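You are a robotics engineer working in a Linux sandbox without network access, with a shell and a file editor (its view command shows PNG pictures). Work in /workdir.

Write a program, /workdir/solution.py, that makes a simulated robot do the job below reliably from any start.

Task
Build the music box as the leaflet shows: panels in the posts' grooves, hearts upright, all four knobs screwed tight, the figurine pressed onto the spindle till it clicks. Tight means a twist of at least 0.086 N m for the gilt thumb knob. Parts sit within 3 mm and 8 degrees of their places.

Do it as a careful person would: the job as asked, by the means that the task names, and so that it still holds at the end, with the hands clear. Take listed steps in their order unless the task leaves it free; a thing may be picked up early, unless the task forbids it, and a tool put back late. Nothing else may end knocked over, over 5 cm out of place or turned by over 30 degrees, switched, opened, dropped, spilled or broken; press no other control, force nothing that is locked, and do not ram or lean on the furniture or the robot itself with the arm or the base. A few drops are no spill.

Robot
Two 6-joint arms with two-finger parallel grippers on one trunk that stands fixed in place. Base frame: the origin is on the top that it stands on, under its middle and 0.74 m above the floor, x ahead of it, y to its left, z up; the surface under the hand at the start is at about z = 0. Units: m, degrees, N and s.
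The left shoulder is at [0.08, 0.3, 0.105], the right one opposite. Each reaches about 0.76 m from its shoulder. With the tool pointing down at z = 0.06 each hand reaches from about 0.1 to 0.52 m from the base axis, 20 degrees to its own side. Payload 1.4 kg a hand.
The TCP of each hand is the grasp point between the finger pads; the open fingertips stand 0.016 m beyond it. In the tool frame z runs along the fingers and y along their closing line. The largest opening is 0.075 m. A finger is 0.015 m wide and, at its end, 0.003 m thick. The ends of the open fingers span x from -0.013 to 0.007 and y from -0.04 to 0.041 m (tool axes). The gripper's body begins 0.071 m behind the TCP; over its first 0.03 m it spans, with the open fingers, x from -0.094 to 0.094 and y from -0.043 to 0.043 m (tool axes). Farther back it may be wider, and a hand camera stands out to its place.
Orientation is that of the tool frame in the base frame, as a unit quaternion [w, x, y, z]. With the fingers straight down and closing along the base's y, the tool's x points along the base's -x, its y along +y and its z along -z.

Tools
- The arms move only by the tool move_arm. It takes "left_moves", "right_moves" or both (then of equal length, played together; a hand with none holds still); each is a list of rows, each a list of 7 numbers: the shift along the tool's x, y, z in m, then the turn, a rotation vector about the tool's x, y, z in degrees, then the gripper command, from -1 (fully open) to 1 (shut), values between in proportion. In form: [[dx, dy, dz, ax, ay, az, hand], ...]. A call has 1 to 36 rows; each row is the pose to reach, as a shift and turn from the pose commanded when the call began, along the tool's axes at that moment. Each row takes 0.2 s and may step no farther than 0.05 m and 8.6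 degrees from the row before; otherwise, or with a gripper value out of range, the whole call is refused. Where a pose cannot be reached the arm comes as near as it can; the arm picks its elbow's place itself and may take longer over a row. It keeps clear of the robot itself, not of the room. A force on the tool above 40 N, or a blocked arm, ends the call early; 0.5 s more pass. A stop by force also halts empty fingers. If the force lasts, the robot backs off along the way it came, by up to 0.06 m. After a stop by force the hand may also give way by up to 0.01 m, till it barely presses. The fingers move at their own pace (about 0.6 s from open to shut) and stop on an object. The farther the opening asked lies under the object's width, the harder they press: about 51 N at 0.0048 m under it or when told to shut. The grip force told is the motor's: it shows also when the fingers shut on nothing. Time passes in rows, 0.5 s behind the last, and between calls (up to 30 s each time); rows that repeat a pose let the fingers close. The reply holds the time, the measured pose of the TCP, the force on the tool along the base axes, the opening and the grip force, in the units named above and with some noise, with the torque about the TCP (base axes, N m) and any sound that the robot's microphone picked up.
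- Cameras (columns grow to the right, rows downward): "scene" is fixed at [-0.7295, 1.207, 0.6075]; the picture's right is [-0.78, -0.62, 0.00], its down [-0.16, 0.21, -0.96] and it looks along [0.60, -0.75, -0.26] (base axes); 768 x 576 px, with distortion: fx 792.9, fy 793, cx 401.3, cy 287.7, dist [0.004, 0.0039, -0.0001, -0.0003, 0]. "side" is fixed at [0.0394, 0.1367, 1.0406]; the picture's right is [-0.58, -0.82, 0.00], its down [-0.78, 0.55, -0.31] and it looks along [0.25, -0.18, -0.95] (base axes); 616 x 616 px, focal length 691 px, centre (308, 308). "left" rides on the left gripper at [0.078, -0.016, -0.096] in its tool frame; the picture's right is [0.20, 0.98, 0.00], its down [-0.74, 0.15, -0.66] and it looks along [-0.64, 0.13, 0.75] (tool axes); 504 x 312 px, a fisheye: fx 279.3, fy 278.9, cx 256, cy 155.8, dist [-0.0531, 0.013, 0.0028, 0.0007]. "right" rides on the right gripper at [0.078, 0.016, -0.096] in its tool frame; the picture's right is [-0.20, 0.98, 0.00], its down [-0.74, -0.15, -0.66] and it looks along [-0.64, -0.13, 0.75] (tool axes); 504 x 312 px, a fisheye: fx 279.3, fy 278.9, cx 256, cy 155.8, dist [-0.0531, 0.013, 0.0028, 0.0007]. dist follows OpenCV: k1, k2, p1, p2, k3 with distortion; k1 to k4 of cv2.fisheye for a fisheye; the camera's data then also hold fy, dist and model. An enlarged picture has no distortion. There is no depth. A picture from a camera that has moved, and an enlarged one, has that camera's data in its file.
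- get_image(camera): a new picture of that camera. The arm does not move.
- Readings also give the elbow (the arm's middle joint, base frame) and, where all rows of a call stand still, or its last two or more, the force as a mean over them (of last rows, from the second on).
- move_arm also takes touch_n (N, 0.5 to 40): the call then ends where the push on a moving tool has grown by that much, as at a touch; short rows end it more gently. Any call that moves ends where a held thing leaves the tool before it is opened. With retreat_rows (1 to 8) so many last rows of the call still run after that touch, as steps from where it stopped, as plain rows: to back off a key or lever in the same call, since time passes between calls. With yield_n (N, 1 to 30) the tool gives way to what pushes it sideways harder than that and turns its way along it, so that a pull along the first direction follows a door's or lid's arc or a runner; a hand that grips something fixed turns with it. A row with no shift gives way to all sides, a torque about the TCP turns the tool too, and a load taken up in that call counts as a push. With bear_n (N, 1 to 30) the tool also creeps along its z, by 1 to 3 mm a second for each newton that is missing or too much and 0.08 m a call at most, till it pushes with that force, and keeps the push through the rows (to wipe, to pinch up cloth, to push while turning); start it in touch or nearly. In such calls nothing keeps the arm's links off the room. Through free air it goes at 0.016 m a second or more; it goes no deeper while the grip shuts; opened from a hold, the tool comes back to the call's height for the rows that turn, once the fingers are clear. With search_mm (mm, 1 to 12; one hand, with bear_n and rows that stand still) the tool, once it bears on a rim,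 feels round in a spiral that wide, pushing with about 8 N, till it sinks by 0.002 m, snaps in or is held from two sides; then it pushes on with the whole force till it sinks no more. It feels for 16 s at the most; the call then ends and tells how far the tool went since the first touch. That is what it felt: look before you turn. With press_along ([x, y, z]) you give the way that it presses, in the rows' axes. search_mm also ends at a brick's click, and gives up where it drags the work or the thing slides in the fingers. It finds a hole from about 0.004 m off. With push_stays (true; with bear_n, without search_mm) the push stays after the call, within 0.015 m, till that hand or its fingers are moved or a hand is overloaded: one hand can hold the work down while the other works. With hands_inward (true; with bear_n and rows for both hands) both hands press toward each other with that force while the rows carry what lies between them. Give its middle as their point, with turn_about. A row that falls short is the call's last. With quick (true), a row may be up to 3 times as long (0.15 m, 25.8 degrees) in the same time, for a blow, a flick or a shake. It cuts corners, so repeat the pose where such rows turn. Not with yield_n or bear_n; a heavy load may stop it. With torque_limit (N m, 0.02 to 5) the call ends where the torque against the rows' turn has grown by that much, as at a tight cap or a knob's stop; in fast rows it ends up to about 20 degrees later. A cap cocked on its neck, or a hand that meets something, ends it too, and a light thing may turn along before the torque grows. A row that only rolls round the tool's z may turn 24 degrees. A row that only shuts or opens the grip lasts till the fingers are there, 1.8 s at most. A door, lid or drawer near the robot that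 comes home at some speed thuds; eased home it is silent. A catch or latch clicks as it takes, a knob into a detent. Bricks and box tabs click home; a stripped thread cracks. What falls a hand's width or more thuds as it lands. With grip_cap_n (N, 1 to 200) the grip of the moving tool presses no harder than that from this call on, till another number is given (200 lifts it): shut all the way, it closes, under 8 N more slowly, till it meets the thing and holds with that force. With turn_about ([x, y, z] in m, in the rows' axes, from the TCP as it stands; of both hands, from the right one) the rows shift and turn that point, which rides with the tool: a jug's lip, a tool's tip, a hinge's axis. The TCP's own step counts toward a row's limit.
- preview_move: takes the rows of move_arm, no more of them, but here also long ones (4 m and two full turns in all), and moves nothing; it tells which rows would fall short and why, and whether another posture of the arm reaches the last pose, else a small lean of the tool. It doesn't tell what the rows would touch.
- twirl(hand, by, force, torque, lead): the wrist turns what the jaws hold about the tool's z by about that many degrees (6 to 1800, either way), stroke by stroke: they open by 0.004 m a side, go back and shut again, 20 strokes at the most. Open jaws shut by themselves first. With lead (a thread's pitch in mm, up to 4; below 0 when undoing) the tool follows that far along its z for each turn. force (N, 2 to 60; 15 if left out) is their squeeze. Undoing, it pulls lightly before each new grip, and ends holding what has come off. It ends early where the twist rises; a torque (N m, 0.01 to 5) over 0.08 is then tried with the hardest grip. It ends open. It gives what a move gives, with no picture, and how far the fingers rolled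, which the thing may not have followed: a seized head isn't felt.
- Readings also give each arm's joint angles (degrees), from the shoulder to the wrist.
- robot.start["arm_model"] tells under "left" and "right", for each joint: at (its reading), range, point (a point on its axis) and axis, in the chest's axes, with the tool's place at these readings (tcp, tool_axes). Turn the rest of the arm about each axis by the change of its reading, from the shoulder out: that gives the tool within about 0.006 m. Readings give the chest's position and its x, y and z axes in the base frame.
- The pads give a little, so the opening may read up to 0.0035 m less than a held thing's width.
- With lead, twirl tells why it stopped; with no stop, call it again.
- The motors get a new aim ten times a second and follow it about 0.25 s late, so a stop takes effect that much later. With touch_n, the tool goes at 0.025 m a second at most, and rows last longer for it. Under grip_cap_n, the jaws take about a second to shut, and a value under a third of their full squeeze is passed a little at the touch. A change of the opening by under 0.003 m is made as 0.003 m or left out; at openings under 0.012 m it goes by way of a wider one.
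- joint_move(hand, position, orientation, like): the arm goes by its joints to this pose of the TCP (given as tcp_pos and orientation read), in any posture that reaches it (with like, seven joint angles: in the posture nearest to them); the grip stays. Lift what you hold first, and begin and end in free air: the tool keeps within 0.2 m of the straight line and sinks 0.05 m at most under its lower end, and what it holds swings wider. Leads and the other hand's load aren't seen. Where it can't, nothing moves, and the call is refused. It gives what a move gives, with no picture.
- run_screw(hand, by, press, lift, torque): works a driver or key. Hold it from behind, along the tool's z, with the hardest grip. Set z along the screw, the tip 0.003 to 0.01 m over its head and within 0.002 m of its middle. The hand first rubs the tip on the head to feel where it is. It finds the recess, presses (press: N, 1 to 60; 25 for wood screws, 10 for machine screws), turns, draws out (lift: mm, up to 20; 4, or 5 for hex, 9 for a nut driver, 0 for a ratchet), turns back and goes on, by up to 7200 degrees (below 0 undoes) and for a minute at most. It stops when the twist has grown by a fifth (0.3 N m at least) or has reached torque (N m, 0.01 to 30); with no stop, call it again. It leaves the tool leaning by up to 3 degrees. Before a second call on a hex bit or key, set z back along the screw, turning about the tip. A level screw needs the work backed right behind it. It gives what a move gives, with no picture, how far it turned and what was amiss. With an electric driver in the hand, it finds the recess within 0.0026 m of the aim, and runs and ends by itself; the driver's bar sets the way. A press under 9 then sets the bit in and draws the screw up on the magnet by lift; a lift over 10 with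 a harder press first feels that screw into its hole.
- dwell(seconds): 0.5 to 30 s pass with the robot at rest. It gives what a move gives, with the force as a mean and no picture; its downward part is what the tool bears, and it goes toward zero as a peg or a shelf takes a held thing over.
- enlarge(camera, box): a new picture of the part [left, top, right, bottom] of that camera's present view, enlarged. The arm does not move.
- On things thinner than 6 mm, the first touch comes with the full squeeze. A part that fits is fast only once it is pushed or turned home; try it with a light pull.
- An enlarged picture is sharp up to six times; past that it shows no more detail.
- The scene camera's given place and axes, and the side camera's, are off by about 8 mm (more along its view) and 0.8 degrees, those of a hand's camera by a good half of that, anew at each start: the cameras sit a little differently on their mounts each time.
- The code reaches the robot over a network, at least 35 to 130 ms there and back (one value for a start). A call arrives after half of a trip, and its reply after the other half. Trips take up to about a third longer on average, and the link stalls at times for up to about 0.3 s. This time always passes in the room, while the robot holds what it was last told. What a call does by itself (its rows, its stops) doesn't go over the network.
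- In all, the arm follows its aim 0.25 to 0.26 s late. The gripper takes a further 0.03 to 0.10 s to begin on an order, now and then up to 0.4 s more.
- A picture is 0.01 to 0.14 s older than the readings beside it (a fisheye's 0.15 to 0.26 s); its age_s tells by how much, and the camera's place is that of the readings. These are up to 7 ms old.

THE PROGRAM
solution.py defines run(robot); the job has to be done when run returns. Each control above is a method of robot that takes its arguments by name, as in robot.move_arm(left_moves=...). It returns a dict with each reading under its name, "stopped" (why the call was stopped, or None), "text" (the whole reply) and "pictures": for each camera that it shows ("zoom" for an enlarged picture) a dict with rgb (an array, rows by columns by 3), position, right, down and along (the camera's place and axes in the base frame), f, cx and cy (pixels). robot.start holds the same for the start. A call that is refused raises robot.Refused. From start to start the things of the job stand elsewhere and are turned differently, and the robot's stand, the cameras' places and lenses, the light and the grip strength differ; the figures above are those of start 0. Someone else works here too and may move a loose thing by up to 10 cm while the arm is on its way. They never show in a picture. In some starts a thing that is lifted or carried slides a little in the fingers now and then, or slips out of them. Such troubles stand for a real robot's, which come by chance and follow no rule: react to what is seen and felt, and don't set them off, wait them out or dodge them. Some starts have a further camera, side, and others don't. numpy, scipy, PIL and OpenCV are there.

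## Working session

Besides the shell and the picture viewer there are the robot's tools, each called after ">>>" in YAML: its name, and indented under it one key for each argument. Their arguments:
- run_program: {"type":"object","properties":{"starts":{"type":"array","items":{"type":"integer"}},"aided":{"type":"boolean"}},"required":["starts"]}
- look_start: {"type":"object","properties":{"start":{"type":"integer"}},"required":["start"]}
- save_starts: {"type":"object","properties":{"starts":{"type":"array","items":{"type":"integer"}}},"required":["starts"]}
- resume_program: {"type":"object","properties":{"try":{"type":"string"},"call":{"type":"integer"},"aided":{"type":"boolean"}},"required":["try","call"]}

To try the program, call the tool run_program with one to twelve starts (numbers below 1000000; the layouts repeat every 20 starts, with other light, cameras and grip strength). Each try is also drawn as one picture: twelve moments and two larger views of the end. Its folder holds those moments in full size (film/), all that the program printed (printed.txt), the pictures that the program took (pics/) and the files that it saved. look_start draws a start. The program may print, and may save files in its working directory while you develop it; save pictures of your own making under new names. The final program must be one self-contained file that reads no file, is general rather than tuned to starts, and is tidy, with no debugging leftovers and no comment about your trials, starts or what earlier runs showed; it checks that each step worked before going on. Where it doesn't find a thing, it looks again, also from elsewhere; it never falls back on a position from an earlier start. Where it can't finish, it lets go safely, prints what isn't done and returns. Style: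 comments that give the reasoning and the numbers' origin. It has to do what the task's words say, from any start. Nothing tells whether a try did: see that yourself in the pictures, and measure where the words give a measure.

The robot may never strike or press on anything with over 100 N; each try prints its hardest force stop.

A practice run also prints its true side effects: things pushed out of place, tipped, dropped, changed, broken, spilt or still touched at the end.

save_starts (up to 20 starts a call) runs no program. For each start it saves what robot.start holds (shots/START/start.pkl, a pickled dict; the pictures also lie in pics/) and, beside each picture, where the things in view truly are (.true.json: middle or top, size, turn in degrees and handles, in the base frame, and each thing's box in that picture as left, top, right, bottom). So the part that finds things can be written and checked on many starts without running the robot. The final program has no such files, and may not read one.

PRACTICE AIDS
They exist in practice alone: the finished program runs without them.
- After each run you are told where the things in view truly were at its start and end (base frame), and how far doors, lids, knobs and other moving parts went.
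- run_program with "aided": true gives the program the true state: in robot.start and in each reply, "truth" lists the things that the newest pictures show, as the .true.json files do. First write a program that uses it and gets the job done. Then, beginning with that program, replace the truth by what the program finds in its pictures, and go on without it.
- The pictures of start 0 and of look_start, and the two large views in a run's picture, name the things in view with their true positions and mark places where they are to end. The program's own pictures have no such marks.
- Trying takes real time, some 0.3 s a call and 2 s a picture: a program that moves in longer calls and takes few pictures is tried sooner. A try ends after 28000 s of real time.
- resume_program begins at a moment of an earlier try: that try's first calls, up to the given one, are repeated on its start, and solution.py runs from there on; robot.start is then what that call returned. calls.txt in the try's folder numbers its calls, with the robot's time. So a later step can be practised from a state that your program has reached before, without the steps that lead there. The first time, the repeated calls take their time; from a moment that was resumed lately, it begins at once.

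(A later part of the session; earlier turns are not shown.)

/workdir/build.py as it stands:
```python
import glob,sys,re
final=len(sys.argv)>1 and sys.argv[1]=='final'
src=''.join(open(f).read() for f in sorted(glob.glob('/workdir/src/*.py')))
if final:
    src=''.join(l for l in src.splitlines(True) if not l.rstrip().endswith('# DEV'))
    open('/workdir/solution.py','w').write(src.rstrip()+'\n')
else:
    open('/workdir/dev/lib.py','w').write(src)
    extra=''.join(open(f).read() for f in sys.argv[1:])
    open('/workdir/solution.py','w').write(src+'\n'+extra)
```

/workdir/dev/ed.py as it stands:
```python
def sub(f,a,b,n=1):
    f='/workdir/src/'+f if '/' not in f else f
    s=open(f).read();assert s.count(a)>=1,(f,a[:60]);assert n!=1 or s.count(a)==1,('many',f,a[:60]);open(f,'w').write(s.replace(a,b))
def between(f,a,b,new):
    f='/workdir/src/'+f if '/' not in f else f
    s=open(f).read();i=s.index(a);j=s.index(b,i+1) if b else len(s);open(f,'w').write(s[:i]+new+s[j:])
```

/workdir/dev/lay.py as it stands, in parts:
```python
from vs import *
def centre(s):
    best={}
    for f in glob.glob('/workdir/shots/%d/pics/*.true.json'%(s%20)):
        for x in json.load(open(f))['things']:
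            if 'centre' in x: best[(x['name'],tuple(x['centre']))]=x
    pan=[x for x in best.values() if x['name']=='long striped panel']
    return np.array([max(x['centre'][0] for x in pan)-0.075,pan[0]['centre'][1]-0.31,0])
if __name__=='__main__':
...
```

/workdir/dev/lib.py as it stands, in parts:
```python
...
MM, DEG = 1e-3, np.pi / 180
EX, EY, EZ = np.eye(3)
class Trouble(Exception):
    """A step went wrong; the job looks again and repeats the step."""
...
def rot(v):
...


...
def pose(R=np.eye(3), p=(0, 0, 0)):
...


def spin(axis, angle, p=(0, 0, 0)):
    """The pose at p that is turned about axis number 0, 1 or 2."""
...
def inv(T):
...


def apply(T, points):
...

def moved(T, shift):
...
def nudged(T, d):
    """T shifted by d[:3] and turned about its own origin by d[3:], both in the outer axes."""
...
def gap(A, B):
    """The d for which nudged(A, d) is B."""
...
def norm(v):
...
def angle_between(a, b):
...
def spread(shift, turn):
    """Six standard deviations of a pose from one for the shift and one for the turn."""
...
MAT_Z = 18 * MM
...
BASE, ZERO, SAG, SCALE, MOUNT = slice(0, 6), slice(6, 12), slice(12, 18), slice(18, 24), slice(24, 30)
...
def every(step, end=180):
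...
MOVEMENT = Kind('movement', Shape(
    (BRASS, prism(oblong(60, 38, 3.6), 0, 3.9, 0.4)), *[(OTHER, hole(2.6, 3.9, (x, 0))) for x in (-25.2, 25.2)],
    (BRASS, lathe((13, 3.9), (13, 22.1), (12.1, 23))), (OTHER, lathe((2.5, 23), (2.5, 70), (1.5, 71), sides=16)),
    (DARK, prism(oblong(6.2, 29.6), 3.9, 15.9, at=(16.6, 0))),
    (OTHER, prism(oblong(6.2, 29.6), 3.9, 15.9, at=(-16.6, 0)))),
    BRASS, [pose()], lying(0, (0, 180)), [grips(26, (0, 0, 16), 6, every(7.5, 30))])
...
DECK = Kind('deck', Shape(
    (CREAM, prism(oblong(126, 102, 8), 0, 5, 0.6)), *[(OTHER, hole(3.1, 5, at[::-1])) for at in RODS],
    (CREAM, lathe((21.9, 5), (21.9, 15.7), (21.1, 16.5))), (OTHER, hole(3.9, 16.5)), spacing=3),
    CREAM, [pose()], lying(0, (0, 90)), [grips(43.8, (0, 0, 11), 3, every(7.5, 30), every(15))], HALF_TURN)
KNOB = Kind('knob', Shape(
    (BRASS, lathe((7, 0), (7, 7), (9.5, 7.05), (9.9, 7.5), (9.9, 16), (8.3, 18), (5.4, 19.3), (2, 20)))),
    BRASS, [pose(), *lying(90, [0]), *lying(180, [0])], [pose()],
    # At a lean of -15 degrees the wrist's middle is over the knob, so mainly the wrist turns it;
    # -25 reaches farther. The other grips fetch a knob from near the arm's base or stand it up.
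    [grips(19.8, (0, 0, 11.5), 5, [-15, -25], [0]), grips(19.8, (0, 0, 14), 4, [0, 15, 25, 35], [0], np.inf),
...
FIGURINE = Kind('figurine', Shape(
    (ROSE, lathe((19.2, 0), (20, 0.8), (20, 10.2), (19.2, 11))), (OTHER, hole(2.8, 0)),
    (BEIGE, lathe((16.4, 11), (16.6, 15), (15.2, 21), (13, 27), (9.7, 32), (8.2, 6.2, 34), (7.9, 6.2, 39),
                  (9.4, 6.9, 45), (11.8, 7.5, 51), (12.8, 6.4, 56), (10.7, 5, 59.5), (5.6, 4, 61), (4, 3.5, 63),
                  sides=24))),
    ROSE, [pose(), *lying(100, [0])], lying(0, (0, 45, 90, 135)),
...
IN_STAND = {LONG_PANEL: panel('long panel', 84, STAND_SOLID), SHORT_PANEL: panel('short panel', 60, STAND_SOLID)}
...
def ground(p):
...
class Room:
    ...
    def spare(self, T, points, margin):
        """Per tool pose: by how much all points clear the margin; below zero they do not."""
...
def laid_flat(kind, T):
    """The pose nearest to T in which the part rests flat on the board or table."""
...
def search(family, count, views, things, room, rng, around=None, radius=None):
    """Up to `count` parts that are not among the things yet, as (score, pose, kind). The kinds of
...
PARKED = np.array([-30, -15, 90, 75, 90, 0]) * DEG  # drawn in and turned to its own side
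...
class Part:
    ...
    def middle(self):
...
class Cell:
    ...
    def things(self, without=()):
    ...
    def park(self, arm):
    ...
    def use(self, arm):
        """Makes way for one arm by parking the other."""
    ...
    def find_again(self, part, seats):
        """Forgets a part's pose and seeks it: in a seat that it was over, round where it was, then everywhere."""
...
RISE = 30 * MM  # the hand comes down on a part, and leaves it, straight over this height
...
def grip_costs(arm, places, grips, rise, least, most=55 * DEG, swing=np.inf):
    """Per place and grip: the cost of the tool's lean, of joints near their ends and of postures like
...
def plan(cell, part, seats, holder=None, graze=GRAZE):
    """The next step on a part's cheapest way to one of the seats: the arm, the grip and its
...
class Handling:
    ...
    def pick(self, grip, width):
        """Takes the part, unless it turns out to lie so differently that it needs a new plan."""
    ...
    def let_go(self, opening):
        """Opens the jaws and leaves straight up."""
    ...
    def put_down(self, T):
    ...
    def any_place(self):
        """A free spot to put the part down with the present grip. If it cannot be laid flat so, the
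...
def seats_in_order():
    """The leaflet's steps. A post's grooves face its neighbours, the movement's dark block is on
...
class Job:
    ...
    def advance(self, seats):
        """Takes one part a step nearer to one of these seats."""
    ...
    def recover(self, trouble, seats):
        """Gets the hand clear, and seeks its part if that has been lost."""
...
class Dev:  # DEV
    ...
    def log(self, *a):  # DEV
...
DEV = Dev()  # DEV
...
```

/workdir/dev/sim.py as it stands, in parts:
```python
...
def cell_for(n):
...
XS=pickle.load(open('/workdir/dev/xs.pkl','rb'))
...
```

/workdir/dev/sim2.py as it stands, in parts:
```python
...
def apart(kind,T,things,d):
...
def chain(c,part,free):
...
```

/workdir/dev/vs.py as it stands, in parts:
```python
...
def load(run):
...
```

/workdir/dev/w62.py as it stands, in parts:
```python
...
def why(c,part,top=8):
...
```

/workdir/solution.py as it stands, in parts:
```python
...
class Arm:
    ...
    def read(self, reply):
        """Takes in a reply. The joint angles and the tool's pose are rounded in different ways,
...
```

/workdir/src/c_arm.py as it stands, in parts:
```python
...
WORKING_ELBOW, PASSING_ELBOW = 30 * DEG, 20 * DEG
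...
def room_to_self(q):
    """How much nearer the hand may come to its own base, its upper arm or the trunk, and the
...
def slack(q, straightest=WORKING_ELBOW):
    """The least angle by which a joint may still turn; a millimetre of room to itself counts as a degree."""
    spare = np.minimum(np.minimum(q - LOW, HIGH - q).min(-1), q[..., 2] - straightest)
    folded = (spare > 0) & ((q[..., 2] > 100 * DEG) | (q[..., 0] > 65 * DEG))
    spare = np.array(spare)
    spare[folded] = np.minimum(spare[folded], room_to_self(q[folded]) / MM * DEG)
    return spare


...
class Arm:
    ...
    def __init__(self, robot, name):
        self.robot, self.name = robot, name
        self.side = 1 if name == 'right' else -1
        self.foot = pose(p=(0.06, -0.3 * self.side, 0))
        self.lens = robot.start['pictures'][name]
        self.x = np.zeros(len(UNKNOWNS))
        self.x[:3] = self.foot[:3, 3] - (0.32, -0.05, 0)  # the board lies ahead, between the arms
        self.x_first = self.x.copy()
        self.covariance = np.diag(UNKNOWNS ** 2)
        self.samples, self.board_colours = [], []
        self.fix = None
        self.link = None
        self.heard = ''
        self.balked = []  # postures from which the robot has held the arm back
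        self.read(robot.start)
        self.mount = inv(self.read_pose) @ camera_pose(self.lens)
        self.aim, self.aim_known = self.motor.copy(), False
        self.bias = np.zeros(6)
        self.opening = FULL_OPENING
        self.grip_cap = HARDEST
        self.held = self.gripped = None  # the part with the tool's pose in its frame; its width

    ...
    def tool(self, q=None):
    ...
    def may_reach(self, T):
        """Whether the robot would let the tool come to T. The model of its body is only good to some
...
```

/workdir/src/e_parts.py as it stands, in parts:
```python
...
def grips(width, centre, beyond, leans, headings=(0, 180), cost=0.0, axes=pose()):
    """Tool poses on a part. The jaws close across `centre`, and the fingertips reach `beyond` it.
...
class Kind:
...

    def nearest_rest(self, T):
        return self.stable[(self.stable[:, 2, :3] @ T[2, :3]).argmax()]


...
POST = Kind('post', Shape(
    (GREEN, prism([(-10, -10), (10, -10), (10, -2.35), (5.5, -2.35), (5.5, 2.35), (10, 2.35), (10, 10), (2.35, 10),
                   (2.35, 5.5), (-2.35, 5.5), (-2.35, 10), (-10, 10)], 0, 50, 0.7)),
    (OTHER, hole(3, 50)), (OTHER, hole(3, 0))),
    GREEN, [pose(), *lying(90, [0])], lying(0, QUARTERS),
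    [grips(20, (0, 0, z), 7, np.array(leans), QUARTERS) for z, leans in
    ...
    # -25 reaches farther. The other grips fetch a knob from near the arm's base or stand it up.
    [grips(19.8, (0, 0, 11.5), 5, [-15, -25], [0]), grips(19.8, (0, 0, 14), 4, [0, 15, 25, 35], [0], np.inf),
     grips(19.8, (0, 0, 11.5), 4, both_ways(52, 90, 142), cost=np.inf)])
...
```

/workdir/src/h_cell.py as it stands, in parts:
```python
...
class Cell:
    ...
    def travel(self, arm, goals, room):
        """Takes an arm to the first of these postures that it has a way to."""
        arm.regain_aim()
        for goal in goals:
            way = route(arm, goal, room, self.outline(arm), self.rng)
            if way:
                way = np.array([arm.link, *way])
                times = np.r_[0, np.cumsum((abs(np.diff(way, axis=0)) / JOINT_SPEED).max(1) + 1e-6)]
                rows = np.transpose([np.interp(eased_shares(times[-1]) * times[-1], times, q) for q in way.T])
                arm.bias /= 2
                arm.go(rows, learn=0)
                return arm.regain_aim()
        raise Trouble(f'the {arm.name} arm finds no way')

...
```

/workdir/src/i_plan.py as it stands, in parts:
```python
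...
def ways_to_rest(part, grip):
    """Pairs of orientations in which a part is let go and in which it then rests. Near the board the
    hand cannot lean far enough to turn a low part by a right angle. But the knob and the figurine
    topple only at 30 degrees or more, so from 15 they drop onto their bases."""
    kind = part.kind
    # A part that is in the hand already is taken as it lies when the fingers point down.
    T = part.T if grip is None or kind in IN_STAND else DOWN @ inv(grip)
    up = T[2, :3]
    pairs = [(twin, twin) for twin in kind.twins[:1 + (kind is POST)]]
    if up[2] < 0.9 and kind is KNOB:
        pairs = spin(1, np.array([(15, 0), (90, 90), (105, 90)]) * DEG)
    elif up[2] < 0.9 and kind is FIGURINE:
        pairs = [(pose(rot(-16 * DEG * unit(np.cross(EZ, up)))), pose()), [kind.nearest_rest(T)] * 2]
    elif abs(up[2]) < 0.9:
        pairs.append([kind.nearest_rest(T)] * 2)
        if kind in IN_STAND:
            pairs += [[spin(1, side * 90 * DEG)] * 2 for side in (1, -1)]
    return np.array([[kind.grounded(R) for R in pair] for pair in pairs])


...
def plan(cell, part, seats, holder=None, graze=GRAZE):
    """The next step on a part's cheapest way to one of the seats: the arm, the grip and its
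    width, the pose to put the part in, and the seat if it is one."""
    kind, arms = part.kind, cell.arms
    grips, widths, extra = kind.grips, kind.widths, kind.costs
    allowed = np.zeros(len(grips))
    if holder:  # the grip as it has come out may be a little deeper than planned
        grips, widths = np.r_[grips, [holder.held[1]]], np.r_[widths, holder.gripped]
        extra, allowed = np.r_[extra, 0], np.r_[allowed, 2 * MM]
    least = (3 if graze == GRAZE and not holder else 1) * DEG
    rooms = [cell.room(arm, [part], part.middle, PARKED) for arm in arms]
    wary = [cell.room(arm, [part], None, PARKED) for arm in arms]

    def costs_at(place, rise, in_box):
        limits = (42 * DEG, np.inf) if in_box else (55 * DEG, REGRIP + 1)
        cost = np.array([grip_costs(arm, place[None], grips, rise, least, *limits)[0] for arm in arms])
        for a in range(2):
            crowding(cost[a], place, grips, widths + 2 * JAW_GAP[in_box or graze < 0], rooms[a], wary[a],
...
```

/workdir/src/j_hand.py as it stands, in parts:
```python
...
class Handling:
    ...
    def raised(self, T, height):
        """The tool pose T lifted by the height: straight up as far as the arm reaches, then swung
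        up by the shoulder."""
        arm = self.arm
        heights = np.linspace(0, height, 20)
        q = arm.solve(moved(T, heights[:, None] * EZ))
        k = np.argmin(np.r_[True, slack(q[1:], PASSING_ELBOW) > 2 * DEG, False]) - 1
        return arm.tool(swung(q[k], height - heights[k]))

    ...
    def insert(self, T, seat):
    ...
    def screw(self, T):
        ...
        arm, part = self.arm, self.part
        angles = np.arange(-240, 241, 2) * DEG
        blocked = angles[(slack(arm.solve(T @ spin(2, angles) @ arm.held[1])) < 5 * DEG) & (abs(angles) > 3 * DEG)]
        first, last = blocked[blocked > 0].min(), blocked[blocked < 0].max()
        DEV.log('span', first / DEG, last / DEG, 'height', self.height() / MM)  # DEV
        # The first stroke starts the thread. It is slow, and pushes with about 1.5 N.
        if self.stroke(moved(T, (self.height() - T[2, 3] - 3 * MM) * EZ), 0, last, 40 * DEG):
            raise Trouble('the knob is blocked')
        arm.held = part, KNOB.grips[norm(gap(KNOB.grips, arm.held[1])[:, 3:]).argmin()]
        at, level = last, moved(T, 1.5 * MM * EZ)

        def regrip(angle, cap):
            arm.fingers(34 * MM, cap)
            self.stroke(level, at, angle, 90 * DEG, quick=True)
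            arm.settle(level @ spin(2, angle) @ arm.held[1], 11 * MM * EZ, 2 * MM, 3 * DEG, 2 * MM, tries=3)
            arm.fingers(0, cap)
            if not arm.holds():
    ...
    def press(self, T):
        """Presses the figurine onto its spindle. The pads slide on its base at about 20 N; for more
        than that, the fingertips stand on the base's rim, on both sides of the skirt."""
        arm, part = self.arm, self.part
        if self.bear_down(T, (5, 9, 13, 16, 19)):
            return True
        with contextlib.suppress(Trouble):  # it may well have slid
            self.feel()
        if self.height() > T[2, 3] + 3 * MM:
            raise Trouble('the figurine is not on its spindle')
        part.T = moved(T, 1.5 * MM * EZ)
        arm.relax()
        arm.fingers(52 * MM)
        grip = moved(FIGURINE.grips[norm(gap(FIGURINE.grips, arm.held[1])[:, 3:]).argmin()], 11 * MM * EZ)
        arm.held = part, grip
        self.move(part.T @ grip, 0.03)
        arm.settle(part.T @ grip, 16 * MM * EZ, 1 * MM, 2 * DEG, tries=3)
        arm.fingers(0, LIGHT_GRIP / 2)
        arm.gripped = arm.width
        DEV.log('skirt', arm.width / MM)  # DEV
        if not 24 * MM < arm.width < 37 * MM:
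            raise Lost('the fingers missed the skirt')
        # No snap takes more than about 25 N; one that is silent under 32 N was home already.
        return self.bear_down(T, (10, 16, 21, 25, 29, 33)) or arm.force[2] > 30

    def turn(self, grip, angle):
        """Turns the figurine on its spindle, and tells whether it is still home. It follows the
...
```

```bash
cd /workdir && python3 build.py >/dev/null && python3 build.py final && cd dev && cat > sim3.py <<'E'
# loose things moved by up to 10 cm from where the real layouts have them
from sim2 import *
for n in range(int(sys.argv[1]),int(sys.argv[2])):
    rng=np.random.default_rng(n);c=cell_for(n%20);groups=seats_in_order();out=''
    for a in c.arms:
        x=XS[rng.integers(len(XS))].copy();x[:3]+=a.x[:3];a.x=x
        off=rng.uniform(-6,6);a.x[0]+=4*MM*(off-a.x[ZERO][3]/DEG);a.x[9]=off*DEG
        a.link=PARKED.copy()
    for group in groups:
        for j in range(len(group)):
            free=[s for s in group if not s.part];kind=group[0].kind
            parts=[p for p in c.parts if p.kind is kind and p.seat is None]
            if not parts: continue
            part=parts[0];T0=part.T
            for _ in range(0 if kind in IN_STAND or j%2 else 2):
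                for _ in range(50):
                    h=rng.uniform(-np.pi,np.pi);d=rng.uniform(.05,.1)*np.array([np.cos(h),np.sin(h),0])
                    if kind is KNOB and rng.random()<.7: d[0]=-abs(d[0])
                    T=moved(spin(2,rng.normal(0,.3),T0[:3,3])@pose(T0[:3,:3]),d);P=apply(T,kind.shape.corners);g=ground(P)
                    if g.min()==g.max() and apart(kind,T,c.things([part]),8*MM) and (P[:,0].max()<.16 or P[:,1].max()<-.25): break
                else: continue
                part.T=moved(T,(g-P[:,2]).max()*EZ);m=part.middle
                line,s=chain(c,part,free)
                if not s or 'NOWAY' in line or line.count('>')>3: out+=' |%s(%d,%d r%d)%s'%(kind.name[0],m[0]/MM,m[1]/MM,min(norm(m[:2]-a.x[:2]) for a in c.arms)/MM,line)
            s=free[0];part.seat=s;s.part=part;part.T=s.poses[0]
    print(n,out,flush=True) if out else None
E
export OMP_NUM_THREADS=1 OPENBLAS_NUM_THREADS=1; (timeout 540 python3 sim3.py 0 24 > /tmp/a.txt 2>&1 & timeout 540 python3 sim3.py 24 48 > /tmp/b.txt 2>&1; wait); cat /tmp/a.txt /tmp/b.txt
```

```text
2  |k(-148,-211 r93) FAIL
5  |k(-172,-162 r113) FAIL
6  |p(-266,208 r64) FAIL |p(-273,173 r97) FAIL
13  |p(-261,152 r268) FAIL
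15  |k(-132,-114 r89) FAIL |k(-147,-149 r78) FAIL
17  |p(-264,-67 r113) FAIL |p(-191,-99 r99) FAIL
19  |k(-173,-247 r90) FAIL
26  |p(-284,197 r76) FAIL |p(-265,186 r92) FAIL
42  |k(-145,-273 r102) FAIL
46  |p(-230,206 r89) FAIL
```

```bash
cd /workdir/dev && cat > w2.py <<'E'
from w62 import *
for n,xy in [(2,(-148,-211)),(5,(-172,-162)),(15,(-132,-114)),(19,(-173,-247)),(42,(-145,-273))]:
    c=cell_for(n%20)
    for a in c.arms: a.link=PARKED.copy()
    c.parts=[];p=np.r_[np.array(xy)*MM,0];p[2]=ground(p)
    part=Part(KNOB,pose(p=p));c.parts.append(part);c.arms=c.arms[:1]+c.arms[1:];print(n,xy)
    import io,contextlib
    f=io.StringIO()
    with contextlib.redirect_stdout(f): why(c,part,4)
    print('\n'.join(f.getvalue().splitlines()[:5]))
E
python3 w2.py; grep -h "not seen where\|Setback" ../runs/0[34]*/printed.txt | sort | uniq -c | sort -rn | head -20
```

```text
2 (-148, -211)
  right base [-235. -230.] dist 89
    g5 lean 35 slack -5 above -3 clear 7.6 q [ 14.  10. 130.  74.  91.  -1.] self -5
    g12 lean 52 slack 7 above 1 clear -13.3 q [  4.  28. 124.  80.  87.   3.] self 7
    g12 lean 52 slack 7 above 2 clear -13.3 q [ 24.  28. 124.  80.  95.  -4.] self 7
    g12 lean 52 slack 8 above 1 clear -13.3 q [ 14.  28. 123.  80.  91.  -1.] self 8
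5 (-172, -162)
  right base [-285. -230.] dist 132
    g4 lean 25 slack 17 above 14 clear -5.2 q [ 17.   9. 129.  66.  83.  15.] self 17
    g5 lean 35 slack 6 above 5 clear -7.0 q [ 85.  -3. 148.  59. 116. -45.] self 6
    g4 lean 25 slack 5 above 1 clear -7.5 q [ 78. -14. 149.  59. 111. -54.] self 5
    g5 lean 35 slack 17 above 10 clear -7.7 q [ 15.  19. 124.  71.  81.  12.] self 25
15 (-132, -114)
  right base [-235. -130.] dist 104
    g5 lean 35 slack 5 above 6 clear 7.6 q [  4.  13. 127.  75.  88.   3.] self 5
    g5 lean 35 slack 4 above 6 clear 7.6 q [ -5.  12. 128.  75.  84.   8.] self 4
    g5 lean 35 slack 4 above 6 clear 7.6 q [ 21.  12. 127.  75.  95.  -7.] self 4
    g1 lean 25 slack -1 above -1 clear 4.3 q [ 26. -31. 146.  77. 112. 119.] self -25
19 (-173, -247)
  right base [-235. -330.] dist 104
    g5 lean 35 slack 4 above 4 clear -9.1 q [ 40.  15. 130.  70.  84.   8.] self 4
    g5 lean 35 slack 5 above 5 clear -10.4 q [ 57.  16. 128.  71.  92.  -2.] self 5
    g5 lean 35 slack 5 above 5 clear -10.4 q [ 49.  16. 128.  71.  88.   3.] self 5
    g5 lean 35 slack 4 above 4 clear -10.4 q [ 66.  15. 129.  70.  95.  -8.] self 4
42 (-145, -273)
  right base [-235. -230.] dist 100
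    g5 lean 35 slack 2 above 4 clear 7.6 q [-28.  12. 128.  75.  89.   2.] self 2
    g5 lean 35 slack 2 above 3 clear 7.6 q [-19.  12. 128.  75.  93.  -4.] self 2
    g5 lean 35 slack 1 above 3 clear 7.6 q [-37.  12. 128.  75.  85.   7.] self 1
    g5 lean 35 slack 1 above 3 clear 7.6 q [-11.  11. 129.  74.  96.  -9.] self 1
     14 Setback: the right arm stopped: it fell short
     13 Setback: no grip on the long panel leads to its place
      9 Setback: the figurine is not seen where it was
      9 Setback: no grip on the knob leads to its place
      8 Setback: the figurine has shifted in the fingers
      7 Setback: the long panel does not go in
      7 Setback: slipped
      7 Setback: no grip on the figurine leads to its place
      6 Setback: the right arm finds no way
      6 Setback: the knob is not seen where it was
      6 Setback: no grip on the short panel leads to its place
      3 Setback: the right arm stopped: stopped in row 8 (right hand): the held thing left the tool; the commanded pose is now the measured one
      3 Setback: no figurine is to be found
      2 Setback: the short panel is not seen where it was
      2 Setback: the left arm stopped: it fell short
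      2 Setback: the fingers missed the figurine
      2 Setback: the figurine is not seen in its place
      1 Setback: the short panel does not go in
      1 Setback: the right arm stopped: stopped in row 6 (right hand): the held thing left the tool; the commanded pose is now the measured one
      1 Setback: the right arm stopped: stopped in row 5 (right hand): the held thing left the tool; the commanded pose is now the measured one
```

```bash
cd /workdir && python3 - <<'E'
import sys,re
sys.path.insert(0,'dev')
from ed import *
sub('c_arm.py','''    """The least angle by which a joint may still turn; a millimetre of room to itself counts as a degree."""''',
'''    """The least angle by which a joint may still turn. Room to itself counts as a degree for each
    3 mm, from the 10 mm by which its model may well err."""''')
sub('c_arm.py',"room_to_self(q[folded]) / MM * DEG)","(room_to_self(q[folded]) / MM + 10) / 3 * DEG)")
sub('j_hand.py','''        k = np.argmin(np.r_[True, slack(q[1:], PASSING_ELBOW) > 2 * DEG, False]) - 1
''','''        spare = slack(q, PASSING_ELBOW)
        k = np.argmin(np.r_[True, spare[1:] > min(2 * DEG, spare[0] - 2 * DEG), False]) - 1
''')
sub('e_parts.py',"grips(19.8, (0, 0, 14), 4, [0, 15, 25, 35], [0], np.inf)","grips(19.8, (0, 0, 14), 4, [0, 15, 25, 34, 42], [0], np.inf)")
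E
cat dev/rs.sh; ls runs/035_start55/*.pkl | head -3; cat > dev/x30.py <<'E'
def run(robot):
    DEV.on=True
    job=Job.__new__(Job);job.steps=seats_in_order();job.part=job.busy=None;job.troubles=Trouble,robot.Refused
    job.cell=c=DEV.load(robot,job.steps,'045_start76',81)
    for a in c.arms: a.balked=[]
    lying=min([p for p in c.parts if p.kind is POST],key=lambda p:p.middle[2])
    for p in c.parts: p.setbacks=0 if p is lying else 5
    for _ in range(5):
        if lying.seat or abs(lying.T[2,2])>.9 and lying.middle[0]>-.16: break
        try: job.advance([s for s in job.steps[1] if not s.part])
        except Trouble as t:
            print('T',t);job.recover(t,job.steps[1])
    # the two postures that were held back before
    left,right=c.arms[1],c.arms[0]
    c.use(left);print(left.may_reach(left.tool(np.array([114.7,1,148,49,123,-51.6])*DEG)))
E
python3 build.py dev/x30.py
```

```text
# rs.sh run call which
cd /workdir; sed "s/RUN/'$1'/g; s/CALL/$2/g; s/WHICH/$3/" dev/xr.py > /tmp/xr.py; python3 build.py /tmp/xr.py
runs/035_start55/state107.pkl
runs/035_start55/state129.pkl
runs/035_start55/state151.pkl
```

>>> resume_program:
  try: "045_start76"
  call: 81
  aided: false

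```text
start 76: the program ran to its end; ended at 263 s after 46 calls; force stops 0; side effects: none; picture: runs/047_start76/film.png
truly, at the start (base frame, m): musical movement middle [0.388, 0.171, 0.054], turned -93.0 degrees; grooved corner post middle [0.338, 0.185, 0.043], turned 5.0 degrees; grooved corner post middle [0.478, -0.025, 0.043], turned -158.0 degrees; grooved corner post middle [0.153, 0.156, 0.01], turned -84.0 degrees; grooved corner post middle [0.263, -0.075, 0.043], turned 44.0 degrees; long striped panel middle [0.42, 0.29, 0.041], turned -90.0 degrees; long striped panel middle [0.36, 0.29, 0.041], turned -90.0 degrees; short striped panel middle [0.3, 0.29, 0.041], turned -90.0 degrees; short striped panel middle [0.24, 0.29, 0.041], turned -90.0 degrees; music box deck middle [0.431, -0.273, 0.027], turned 8.0 degrees; gilt thumb knob middle [0.27, -0.17, 0.028], turned -90.0 degrees; gilt thumb knob middle [0.27, -0.225, 0.028], turned -90.0 degrees; gilt thumb knob middle [0.27, -0.28, 0.028], turned -90.0 degrees; gilt thumb knob middle [0.27, -0.335, 0.028], turned -90.0 degrees; turntable figurine middle [0.287, -0.382, 0.034], turned 15.0 degrees; pink baby t-shirt middle [0.268, 0.526, 0.034], its own corners (two of the hem, then the upper outer ends) [[0.22, 0.487, 0.002], [0.251, 0.504, 0.002], [0.348, 0.475, 0.006], [0.231, 0.616, 0.001]], the middle of its top edge [0.348, 0.569, 0.008], 23% lying open
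truly, at the end (base frame, m): musical movement middle [0.345, -0.02, 0.067], turned -90.0 degrees; grooved corner post middle [0.338, 0.185, 0.043], turned 5.0 degrees; grooved corner post middle [0.478, -0.025, 0.043], turned -158.0 degrees; grooved corner post middle [0.236, 0.093, 0.043], turned -15.0 degrees; grooved corner post middle [0.309, -0.067, 0.053], turned 0.0 degrees; long striped panel middle [0.42, 0.29, 0.041], turned -90.0 degrees; long striped panel middle [0.36, 0.29, 0.041], turned -90.0 degrees; short striped panel middle [0.3, 0.29, 0.041], turned -90.0 degrees; short striped panel middle [0.24, 0.29, 0.041], turned -90.0 degrees; music box deck middle [0.431, -0.273, 0.027], turned 8.0 degrees; gilt thumb knob middle [0.27, -0.17, 0.028], turned -90.0 degrees; gilt thumb knob middle [0.27, -0.225, 0.028], turned -90.0 degrees; gilt thumb knob middle [0.27, -0.28, 0.028], turned -90.0 degrees; gilt thumb knob middle [0.27, -0.335, 0.028], turned -90.0 degrees; turntable figurine middle [0.287, -0.382, 0.034], turned 15.0 degrees; music box plinth middle [0.345, -0.02, 0.055], turned -90.0 degrees
False
```

```bash
cd /workdir; cut -c1-330 runs/047_start76/log.txt; ls runs/035_start55/state*.pkl | sort -V | head -3
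```

```text
[-1] == plan post left 6.9 regrip lean 40 > 50 t=174
[-1] regain right [-0.1 -1.2 -1.3  0.7 -0.1 -0.5] moved [ 0.1  0.1  0.  -0.  -0.1  0.1] at [ 44.1  14.   92.9  64.9  81.6 -47. ]
[-1] preview left [114.1   3.1 146.   51.  121.7 -52.5] 12 left hand would fall short: row 7, 8 (row 7: the arm would meet the robot's body; short by 0.005 m and 3.0 degrees; no clear posture reaches the last pose from here)
[-1] == plan post left 10.4 regrip lean 1 > 0 t=183
[-1] preview left [ 48.6 -13.1 140.1  50.5  89.1  55.5] 53 every row is in reach
[0] spot post 0.64 [-0.2 -0.7 -0.6 -0.7 -0.2 -0.6]
[0] settled after 0 [-0.2  0.1 -0.  -0.5 -0.5 -0.7]
[0] settled after 0 [ 0.1 -0.3  0.4 -0.1  0.1 -0. ]
[0] closed 19.2 of 20.0 51.3
[1] feel 0.58 [ 0.1  0.3 -0.2  0.3  0.  -0.1]
[1] == plan post left 10.4 regrip lean 0 > 0 t=195
[2] feel 0.64 [ 0.2 -0.1 -0.2  0.   0.1  0.1]
[2] == plan post left 10.4 regrip lean 0 > 0 t=208
[3] spot post 0.62 [-0.4 -0.   0.3 -0.   0.1  0.1]
[3] settled after 0 [ 1.1 -0.3 -0.  -0.3 -0.1  0.1]
[3] settled after 0 [-0.4  0.4 -0.9 -0.   0.3  0.1]
[3] closed 18.9 of 20.0 50.7
[4] feel 0.57 [ 0.9  0.1  1.3 -0.5  0.6  0. ]
[4] == plan post left 10.4 regrip lean 0 > 1 t=217
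[5] feel 0.59 [-0.3  0.   0.4  0.1 -0.3  0.1]
[5] == plan post left 6.4 regrip lean 40 > 50 t=232
[6] spot post 0.52 [-0.4 -0.4 -0.   0.   0.  -0.3]
[6] settled after 0 [ 0.6 -2.7  0.1 -0.7 -0.6 -0.3]
[6] settled after 1 [ 0.9 -0.3  0.3  0.   0.2  0.6]
[6] closed 19.2 of 20.0 51.0
[7] feel 0.45 [ 0.   0.3  0.6 -0.3  0.1 -0.3]
[7] == plan post left 5.6 regrip lean 40 > 50 t=244
[8] feel 0.67 [-0.1 -0.  -0.1  0.1  0.   0.1]
[8] preview left [114.7   1.  148.   49.  123.  -51.6] 15 left hand would fall short: row 5, 6, 7, 8 (row 5: the arm would meet the robot's body; short by 0.011 m and 14.0 degrees; no clear posture reaches the last pose from here; it does with the tool turned by [14.0, 24.0, 11.0] degrees about the base axes)
runs/035_start55/state34.pkl
runs/035_start55/state79.pkl
runs/035_start55/state107.pkl
```

```bash
cd /workdir && python3 build.py >/dev/null; cd dev && cat > w3.py <<'E'
from sim2 import *
class Rb: Refused=RuntimeError;start=None
for seed in range(8):
    steps=seats_in_order();r=Rb();r.start=pickle.load(open('/workdir/runs/045_start76/state81.pkl','rb'))['start']
    c=DEV.load(r,steps,'045_start76',81);c.rng=np.random.default_rng(seed)
    for a in c.arms: a.balked=[];a.link=PARKED.copy()
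    c.arms[1].balked=[np.array([114.1,3.1,146,51,121.7,-52.5])*DEG]
    part=min([p for p in c.parts if p.kind is POST],key=lambda p:p.middle[2]);free=[s for s in steps[1] if not s.part];line=''
    for k in range(7):
        arm,g,w,T,s=plan(c,part,free)
        if not s:
            arm.held=part,g;arm.gripped=w
            _,_,_,T,s=plan(c,part,free,arm);arm.held=None
        lean=lambda P:angle_between((P@g)[:3,2],-EZ)/DEG
        line+=' %s%d>%d(%d,%d)'%(arm.name[0].upper(),lean(part.T),lean(T),*T[:2,3]/MM)
        if s: break
        part.T=laid_flat(POST,nudged(T,np.random.normal(0,1,6)*spread(2*MM,2*DEG)))
    print(line,flush=True)
E
python3 w3.py
```

```text
 L0>0(-78,151) L50>40(110,137) L9>9(-36,47)
 L0>0(-100,87) L40>50(104,113) L9>9(-36,47)
 L0>0(100,151) L39>50(-77,152) L10>9(-36,47)
 L0>0(-85,116) L40>50(107,145) L9>9(-36,47)
 L0>0(119,172) L0>0(-85,140) L40>50(-113,112) L9>9(-36,47)
 L0>0(-77,120) L50>40(96,128) L9>9(-36,47)
 L0>0(-89,177) L40>50(118,108) L9>9(-36,47)
 L0>0(-77,155) L49>40(-84,154) L9>9(-36,47)
```

```bash
cd /workdir && cat > dev/x31.py <<'E'
def run(robot):
    DEV.on=True
    job=Job.__new__(Job);job.steps=seats_in_order();job.part=job.busy=None;job.troubles=Trouble,robot.Refused
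    job.cell=c=DEV.load(robot,job.steps,'035_start55',34)
    for a in c.arms: a.balked=[]
    arm=c.arms[0];knobs=[p for p in c.parts if p.kind is KNOB];seats=job.steps[5]
    for part,(r,az) in zip(sorted(knobs,key=lambda p:-norm(p.middle[:2]-arm.x[:2])),((.104,15),(.096,-10))):
        g,w=KNOB.grips[5],KNOB.widths[5]
        lies=part.T@spin(2,every(15)*DEG);part.T=lies[grip_costs(arm,lies,g[None],RISE,1*DEG)[:,0].argmin()]
        h=Handling(c,arm,part);h.pick(g,w)
        if not arm.held: h.pick(g,w)
        spots=spin(2,every(5)*DEG,np.r_[arm.x[:2]+r*np.array([np.cos(az*DEG),np.sin(az*DEG)]),MAT_Z])
        cost=grip_costs(arm,spots,g[None],RISE,-3*DEG)[:,0];DEV.log('cost',cost.min(),spots[0][:3,3]/MM,arm.may_reach(spots[cost.argmin()]@g))
        try: h.put_down(spots[cost.argmin()])
        except Trouble as t: print('put',t);h.let_go(.04)
        c.park(arm);c.find_again(part,seats)
        part=min([p for p in c.parts if p.kind is KNOB],key=lambda p:norm(p.middle[:2]-arm.x[:2]))
        print('at r',norm(part.middle[:2]-arm.x[:2]))
        for p in c.parts: p.setbacks=0 if p is part else 5
        for _ in range(3):
            try: job.advance(seats)
            except Trouble as t: print('T',t);job.recover(t,seats)
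            if norm(part.middle[:2]-arm.x[:2])>.14: break
        print('now r',norm(part.middle[:2]-arm.x[:2]))
E
python3 build.py dev/x31.py
```

```text
(no output)
```

>>> resume_program:
  try: "035_start55"
  call: 34
  aided: false

```text
start 55: the program ran to its end; ended at 225 s after 75 calls; force stops 0; side effects: none; picture: runs/048_start55/film.png
truly, at the start (base frame, m): musical movement middle [0.428, 0.023, 0.054], turned -84.0 degrees; grooved corner post middle [0.375, -0.211, 0.043], turned -34.0 degrees; grooved corner post middle [0.441, -0.163, 0.043], turned 147.0 degrees; grooved corner post middle [0.229, -0.015, 0.043], turned -178.0 degrees; grooved corner post middle [0.177, -0.08, 0.043], turned 31.0 degrees; long striped panel middle [0.37, 0.14, 0.041], turned -90.0 degrees; long striped panel middle [0.31, 0.14, 0.041], turned -90.0 degrees; short striped panel middle [0.25, 0.14, 0.041], turned -90.0 degrees; short striped panel middle [0.19, 0.14, 0.041], turned -90.0 degrees; music box deck middle [0.376, -0.391, 0.027], turned 95.0 degrees; gilt thumb knob middle [0.22, -0.32, 0.028], turned -90.0 degrees; gilt thumb knob middle [0.22, -0.375, 0.028], turned -90.0 degrees; gilt thumb knob middle [0.22, -0.43, 0.028], turned -90.0 degrees; gilt thumb knob middle [0.22, -0.485, 0.028], turned -90.0 degrees; turntable figurine middle [0.385, -0.495, 0.034], turned 138.0 degrees; music box plinth middle [0.295, -0.17, 0.055], turned -90.0 degrees
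truly, at the end (base frame, m): musical movement middle [0.428, 0.023, 0.054], turned -84.0 degrees; grooved corner post middle [0.375, -0.211, 0.043], turned -34.0 degrees; grooved corner post middle [0.441, -0.163, 0.043], turned 147.0 degrees; grooved corner post middle [0.229, -0.015, 0.043], turned -178.0 degrees; grooved corner post middle [0.177, -0.08, 0.043], turned 31.0 degrees; long striped panel middle [0.37, 0.14, 0.041], turned -90.0 degrees; long striped panel middle [0.31, 0.14, 0.041], turned -90.0 degrees; short striped panel middle [0.25, 0.14, 0.041], turned -90.0 degrees; short striped panel middle [0.19, 0.14, 0.041], turned -90.0 degrees; music box deck middle [0.376, -0.391, 0.027], turned 95.0 degrees; gilt thumb knob middle [0.22, -0.32, 0.028], turned -90.0 degrees; gilt thumb knob middle [0.22, -0.375, 0.028], turned -90.0 degrees; gilt thumb knob middle [0.223, -0.497, 0.028], turned 131.0 degrees; gilt thumb knob middle [0.163, -0.518, 0.028], turned 40.0 degrees; turntable figurine middle [0.385, -0.495, 0.034], turned 138.0 degrees; pink baby t-shirt middle [0.218, 0.376, 0.034], its own corners (two of the hem, then the upper outer ends) [[0.17, 0.337, 0.002], [0.201, 0.354, 0.002], [0.298, 0.325, 0.006], [0.181, 0.466, 0.001]], the middle of its top edge [0.298, 0.419, 0.008], 23% lying open
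at r 0.10387476451372299
now r 0.2539175071761441
at r 0.0890166558934448
now r 0.24951312231360565
```

```bash
cd /workdir; grep -v settled runs/048_start55/log.txt | cut -c1-220; python3 build.py final
```

```text
[0] spot knob 0.78 [-0.2  0.2  0.1  0.7  0.9  0.6]
[0] closed 18.7 of 19.8 55.0
[1] feel 0.73 [ 0.2 -0.  -0.1  0.3 -1.1  0.5]
[1] preview right [ 43.2   7.  132.3  72.  102.  -19.8] 9 right hand would fall short: row 7 (row 7: the arm would meet the robot's body; short by 0.007 m and 223.0 degrees; another posture of the arm reaches the last po
[1] cost 1.1424497020241322 [-128.5 -104.2   18. ] True
[2] feel 0.75 [-0.   0.  -0.1  0.  -0.7  0. ]
[4] found knob 0.58 [-128.8 -103.2   28.1]
[4] == plan knob right 6.4 regrip lean 34 > 34 t=114
[4] preview right [  6.9  12.1 127.   74.7  86.4   3.9] 5 every row is in reach
[5] spot knob 0.78 [-0.  -0.4 -0.2 -1.2 -0.1 -2.2]
[5] closed 18.7 of 19.8 55.0
[6] feel 0.71 [-0.   0.  -0.1  0.3 -1.3  0.5]
[7] feel 0.75 [ 0.1 -0.1  0.5 -0.  -0.5 -0. ]
[8] spot knob 0.79 [-0.1 -0.3  0.4 -0.7 -0.7  0.5]
[8] closed 18.7 of 19.8 54.4
[9] feel 0.68 [ 0.7 -0.4  0.2  0.3 -0.   0.3]
[9] preview right [ 19.4   6.4 133.8  72.1 101.5 -18.6] 3 every row is in reach
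[9] cost 1.2761050296470415 [-134.6 -147.8   18. ] True
[10] feel 0.76 [ 0.5  0.2 -0.4  0.   0.7  0. ]
[10] regain right [-0.3 -1.  -1.   1.  -0.1 -0.5] moved [ 0.   0.1 -0.1  0.  -0.   0.1] at [ 19.    2.5 130.2  80.9 101.3 -19.6]
[12] found knob 0.64 [-142.4 -150.9   28. ]
[12] == plan knob right 7.2 regrip lean 42 > 42 t=189
[12] preview right [-28.1  17.6 128.   76.6  84.4   6. ] 0 every row is in reach
[13] spot knob 0.74 [ 0.  -0.3  0.2 -1.   0.1 -0.8]
[13] closed 18.7 of 19.8 55.3
[14] feel 0.76 [ 0.4 -0.1  0.3  0.1  0.2  0.1]
[15] feel 0.75 [-0.1  0.   0.1 -0.  -0.  -0. ]
```

```bash
cd /workdir && python3 - <<'E'
import sys,re
sys.path.insert(0,'dev')
from ed import *
sub('i_plan.py',"        pairs = spin(1, np.array([(15, 0), (90, 90), (105, 90)]) * DEG)","        pairs += list(spin(1, np.array([(15, 0), (90, 90), (105, 90)]) * DEG))")
sub('i_plan.py',"        pairs = [(pose(rot(-16","        pairs += [(pose(rot(-16")
E
sed -n '/^def ways_to_rest/,/^def costs_on_board/p' src/i_plan.py; python3 build.py; cd dev; cat > w4.py <<'E'
from sim2 import *
# every grip of every kind, held: where would it be put?
for kind in (KNOB,FIGURINE,POST,MOVEMENT,DECK):
    c=cell_for(9)
    for a in c.arms: a.link=PARKED.copy()
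    part=[p for p in c.parts if p.kind is kind][0];arm=c.arms[0];seen=set();line=kind.name+':'
    seats=[s for g in seats_in_order() for s in g if s.kind is kind]
    for g,w in zip(kind.grips,kind.widths):
        lean=round(angle_between(g[:3,2],-EZ)/DEG*np.sign(g[2,0]+1e-9))
        if lean in seen or (kind is POST and lean%20): continue
        seen.add(lean)
        arm.held=part,g;arm.gripped=arm.width=arm.opening=w
        part.T=arm.tool()@inv(g)
        h=Handling.__new__(Handling);h.cell,h.arm,h.part,h.kind,h.shape=c,arm,part,part.kind,part.kind.shape
        T=h.any_place()
        try: r=plan(c,part,seats,arm);r='seat' if r[4] else '%.0f'%(angle_between(r[3][:3,2],EZ)/DEG)
        except Trouble as e: r='-'
        line+='  %d:%s/%s'%(lean,'BACK' if T is part.taken_from else '%.0f'%(angle_between(T[:3,2],EZ)/DEG),r)
    print(line,flush=True)
E
OMP_NUM_THREADS=1 timeout 500 python3 w4.py
```

```text
def ways_to_rest(part, grip):
    """Pairs of orientations in which a part is let go and in which it then rests. Near the board the
    hand cannot lean far enough to turn a low part by a right angle. But the knob and the figurine
    topple only at 30 degrees or more, so from 15 they drop onto their bases."""
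    kind = part.kind
    # A part that is in the hand already is taken as it lies when the fingers point down.
    T = part.T if grip is None or kind in IN_STAND else DOWN @ inv(grip)
    up = T[2, :3]
    pairs = [(twin, twin) for twin in kind.twins[:1 + (kind is POST)]]
    if up[2] < 0.9 and kind is KNOB:
        pairs += list(spin(1, np.array([(15, 0), (90, 90), (105, 90)]) * DEG))
    elif up[2] < 0.9 and kind is FIGURINE:
        pairs += [(pose(rot(-16 * DEG * unit(np.cross(EZ, up)))), pose()), [kind.nearest_rest(T)] * 2]
    elif abs(up[2]) < 0.9:
        pairs.append([kind.nearest_rest(T)] * 2)
        if kind in IN_STAND:
            pairs += [[spin(1, side * 90 * DEG)] * 2 for side in (1, -1)]
    return np.array([[kind.grounded(R) for R in pair] for pair in pairs])


def resting_places(part, ways, room, rng):
    """Poses on free spots of the board: those in which to let go, and those in which the part rests."""
    radius = part.kind.shape.radius
    spots = np.c_[rng.uniform(-1, 1, (600, 2)) * (MAT_HALF - radius - 10 * MM), np.full(600, MAT_Z + 1e-4)]
    free = spots[room.clearance(spots, round(radius + 0.012, 3)) > 0]
    chosen = []
    for spot in sorted(free, key=lambda spot: room.clearance(spot, 0.07) < 0):
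        if all(norm(spot - other) > 0.05 for other in chosen):
            chosen.append(spot)
    places = [spin(2, every(15) * DEG, spot)[:, None] @ pair for pair in ways for spot in chosen[:24]]
    return np.reshape(places, (-1, 2, 4, 4)).swapaxes(0, 1)


def costs_on_board(arms, places, grips, widths, graze):
knob:  -15:0/seat  -25:0/seat  0:0/seat  15:0/0  25:0/0  34:0/0  42:0/0  52:52/-  90:90/-  142:142/-  -52:15/15  -90:90/90  -142:105/105
figurine:  -15:0/0  -8:0/0  0:0/0  8:0/0  15:0/0  55:16/16  60:100/16  65:100/100  75:100/100  85:100/100  100:100/100  115:100/100  -55:16/16  -60:100/16  -65:100/100  -75:100/100  -85:100/100  -100:100/100  -115:100/100  130:100/100  145:100/100  160:160/-  -130:100/100  -145:100/100  -160:160/-
post:  -80:90/90  -60:90/90  -40:0/seat  -20:0/seat  0:0/seat  20:0/0  40:0/0  60:90/90  80:90/90  100:90/90  120:90/90  140:180/seat  160:180/seat  180:180/180  -160:180/seat  -140:180/seat  -120:90/90  -100:90/90
movement:  -30:0/0  -23:0/0  -15:0/0  -8:0/0  0:0/0  8:0/0  15:0/0  23:0/0  30:0/0
deck:  -30:0/seat  -23:0/seat  -15:0/seat  -8:0/seat  0:0/seat  8:0/0  15:0/0  23:0/seat  30:0/seat
```

```bash
cd /workdir && python3 - <<'E'
import sys,re
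sys.path.insert(0,'dev')
from ed import *
sub('i_plan.py',"        extra, allowed = np.r_[extra, 0], np.r_[allowed, 2 * MM]\n",
"        extra, allowed = np.r_[extra, extra[kind.grip_like(holder.held[1])]], np.r_[allowed, 2 * MM]\n")
sub('e_parts.py','''    def nearest_rest(self, T):''','''    def grip_like(self, grip):
        """The number of the planned grip that is turned least from this one."""
        return norm(gap(self.grips, grip)[:, 3:]).argmin()

    def nearest_rest(self, T):''')
sub('j_hand.py',"KNOB.grips[norm(gap(KNOB.grips, arm.held[1])[:, 3:]).argmin()]","KNOB.grips[KNOB.grip_like(arm.held[1])]")
sub('j_hand.py',"FIGURINE.grips[norm(gap(FIGURINE.grips, arm.held[1])[:, 3:]).argmin()]","FIGURINE.grips[FIGURINE.grip_like(arm.held[1])]")
sub('h_cell.py',"        raise Trouble(f'the {arm.name} arm finds no way')","        arm.balked += goals\n        raise Trouble(f'the {arm.name} arm finds no way')")
sub('c_arm.py',"# postures from which the robot has held the arm back","# postures that the arm has failed to get to")
E
grep -n "feel\|arm.held = " src/j_hand.py | head -30; grep -h "wide\|feel" runs/03[235]*/log.txt | grep -c . ; python3 - <<'E'
import glob,re
import numpy as np
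# how far knobs turn in the fingers between gripping and screwing
out=[]
for f in glob.glob('/workdir/runs/0[34]*/log.txt'):
    kind=None
    for l in open(f):
        m=re.search(r'== plan (\w+) \w+ \S+ seat lean (\d+) > (\d+)',l)
        if m and m[1]=='knob': out.append((int(m[2]),int(m[3])))
import collections
print(sorted(collections.Counter(a for a,b in out).items()))
E
```

```text
108:        self.feel(covariance)
110:    def feel(self, covariance=None):
130:        DEV.log('feel %.2f' % score, change / spread(MM, DEG))  # DEV
142:        arm.held = None
154:        self.feel()
276:            self.feel()
323:            T, part.T, arm.held = T @ flip, part.T @ flip, (part, inv(flip) @ arm.held[1])
373:        arm.held = part, KNOB.grips[KNOB.grip_like(arm.held[1])]
444:            self.feel()
451:        arm.held = part, grip
872
[(6, 1), (11, 1), (14, 19), (15, 80), (16, 56), (17, 7), (18, 2), (25, 9), (26, 7), (27, 1)]
```

```bash
cd /workdir && python3 build.py && (cd dev; export OMP_NUM_THREADS=1; timeout 280 python3 sim.py 100 102 104 106 108 110 112 114 116 118 & timeout 280 python3 sim.py 101 103 105 107 109 111 113 115 117 119; wait) ; python3 build.py final && python3 -c "
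src=open('solution.py').read();print(max(map(len,src.splitlines())),'DEV' in src);compile(src,'s','exec')"; cp solution.py dev/final_049.py
```

```text
100:|m L0>0 R7>7  13s
101:|f R0>0 R40>43 R14>14 16s
102:|f R0>0 R40>44 L15>14 17s
103:|m L29>29 R14>14 |f R8>14 L40>43 R14>14 15s
104:|f R0>0 R40>44 R7>7 17s
105:|p R30>30 L40>50 R19>19 |f R0>0 R40>44 R7>7 18s
106:|p L10>10 L40>50 R9>9  14s
107:|f R6>0 R40>43 R0>0 16s
109: 12s
108:|f R16>20 L40>44 R7>7 17s
111: 12s
110:|p L10>10 R40>50 R9>9  13s
113: 11s
112:|p L0>0 L9>9 |k R0>0 L14>14  13s
115: 13s
114:|m R0>0 R7>7  13s
117:|p R40>50 R9>9 |f R11>30 R40>43 R7>7 18s
116:|p R40>50 L19>19 |f R0>0 R40>43 L15>14 16s
118: 12s
119:|m L7>7 L7>7 |f R0>0 R40>43 L7>7 19s
120 False
```

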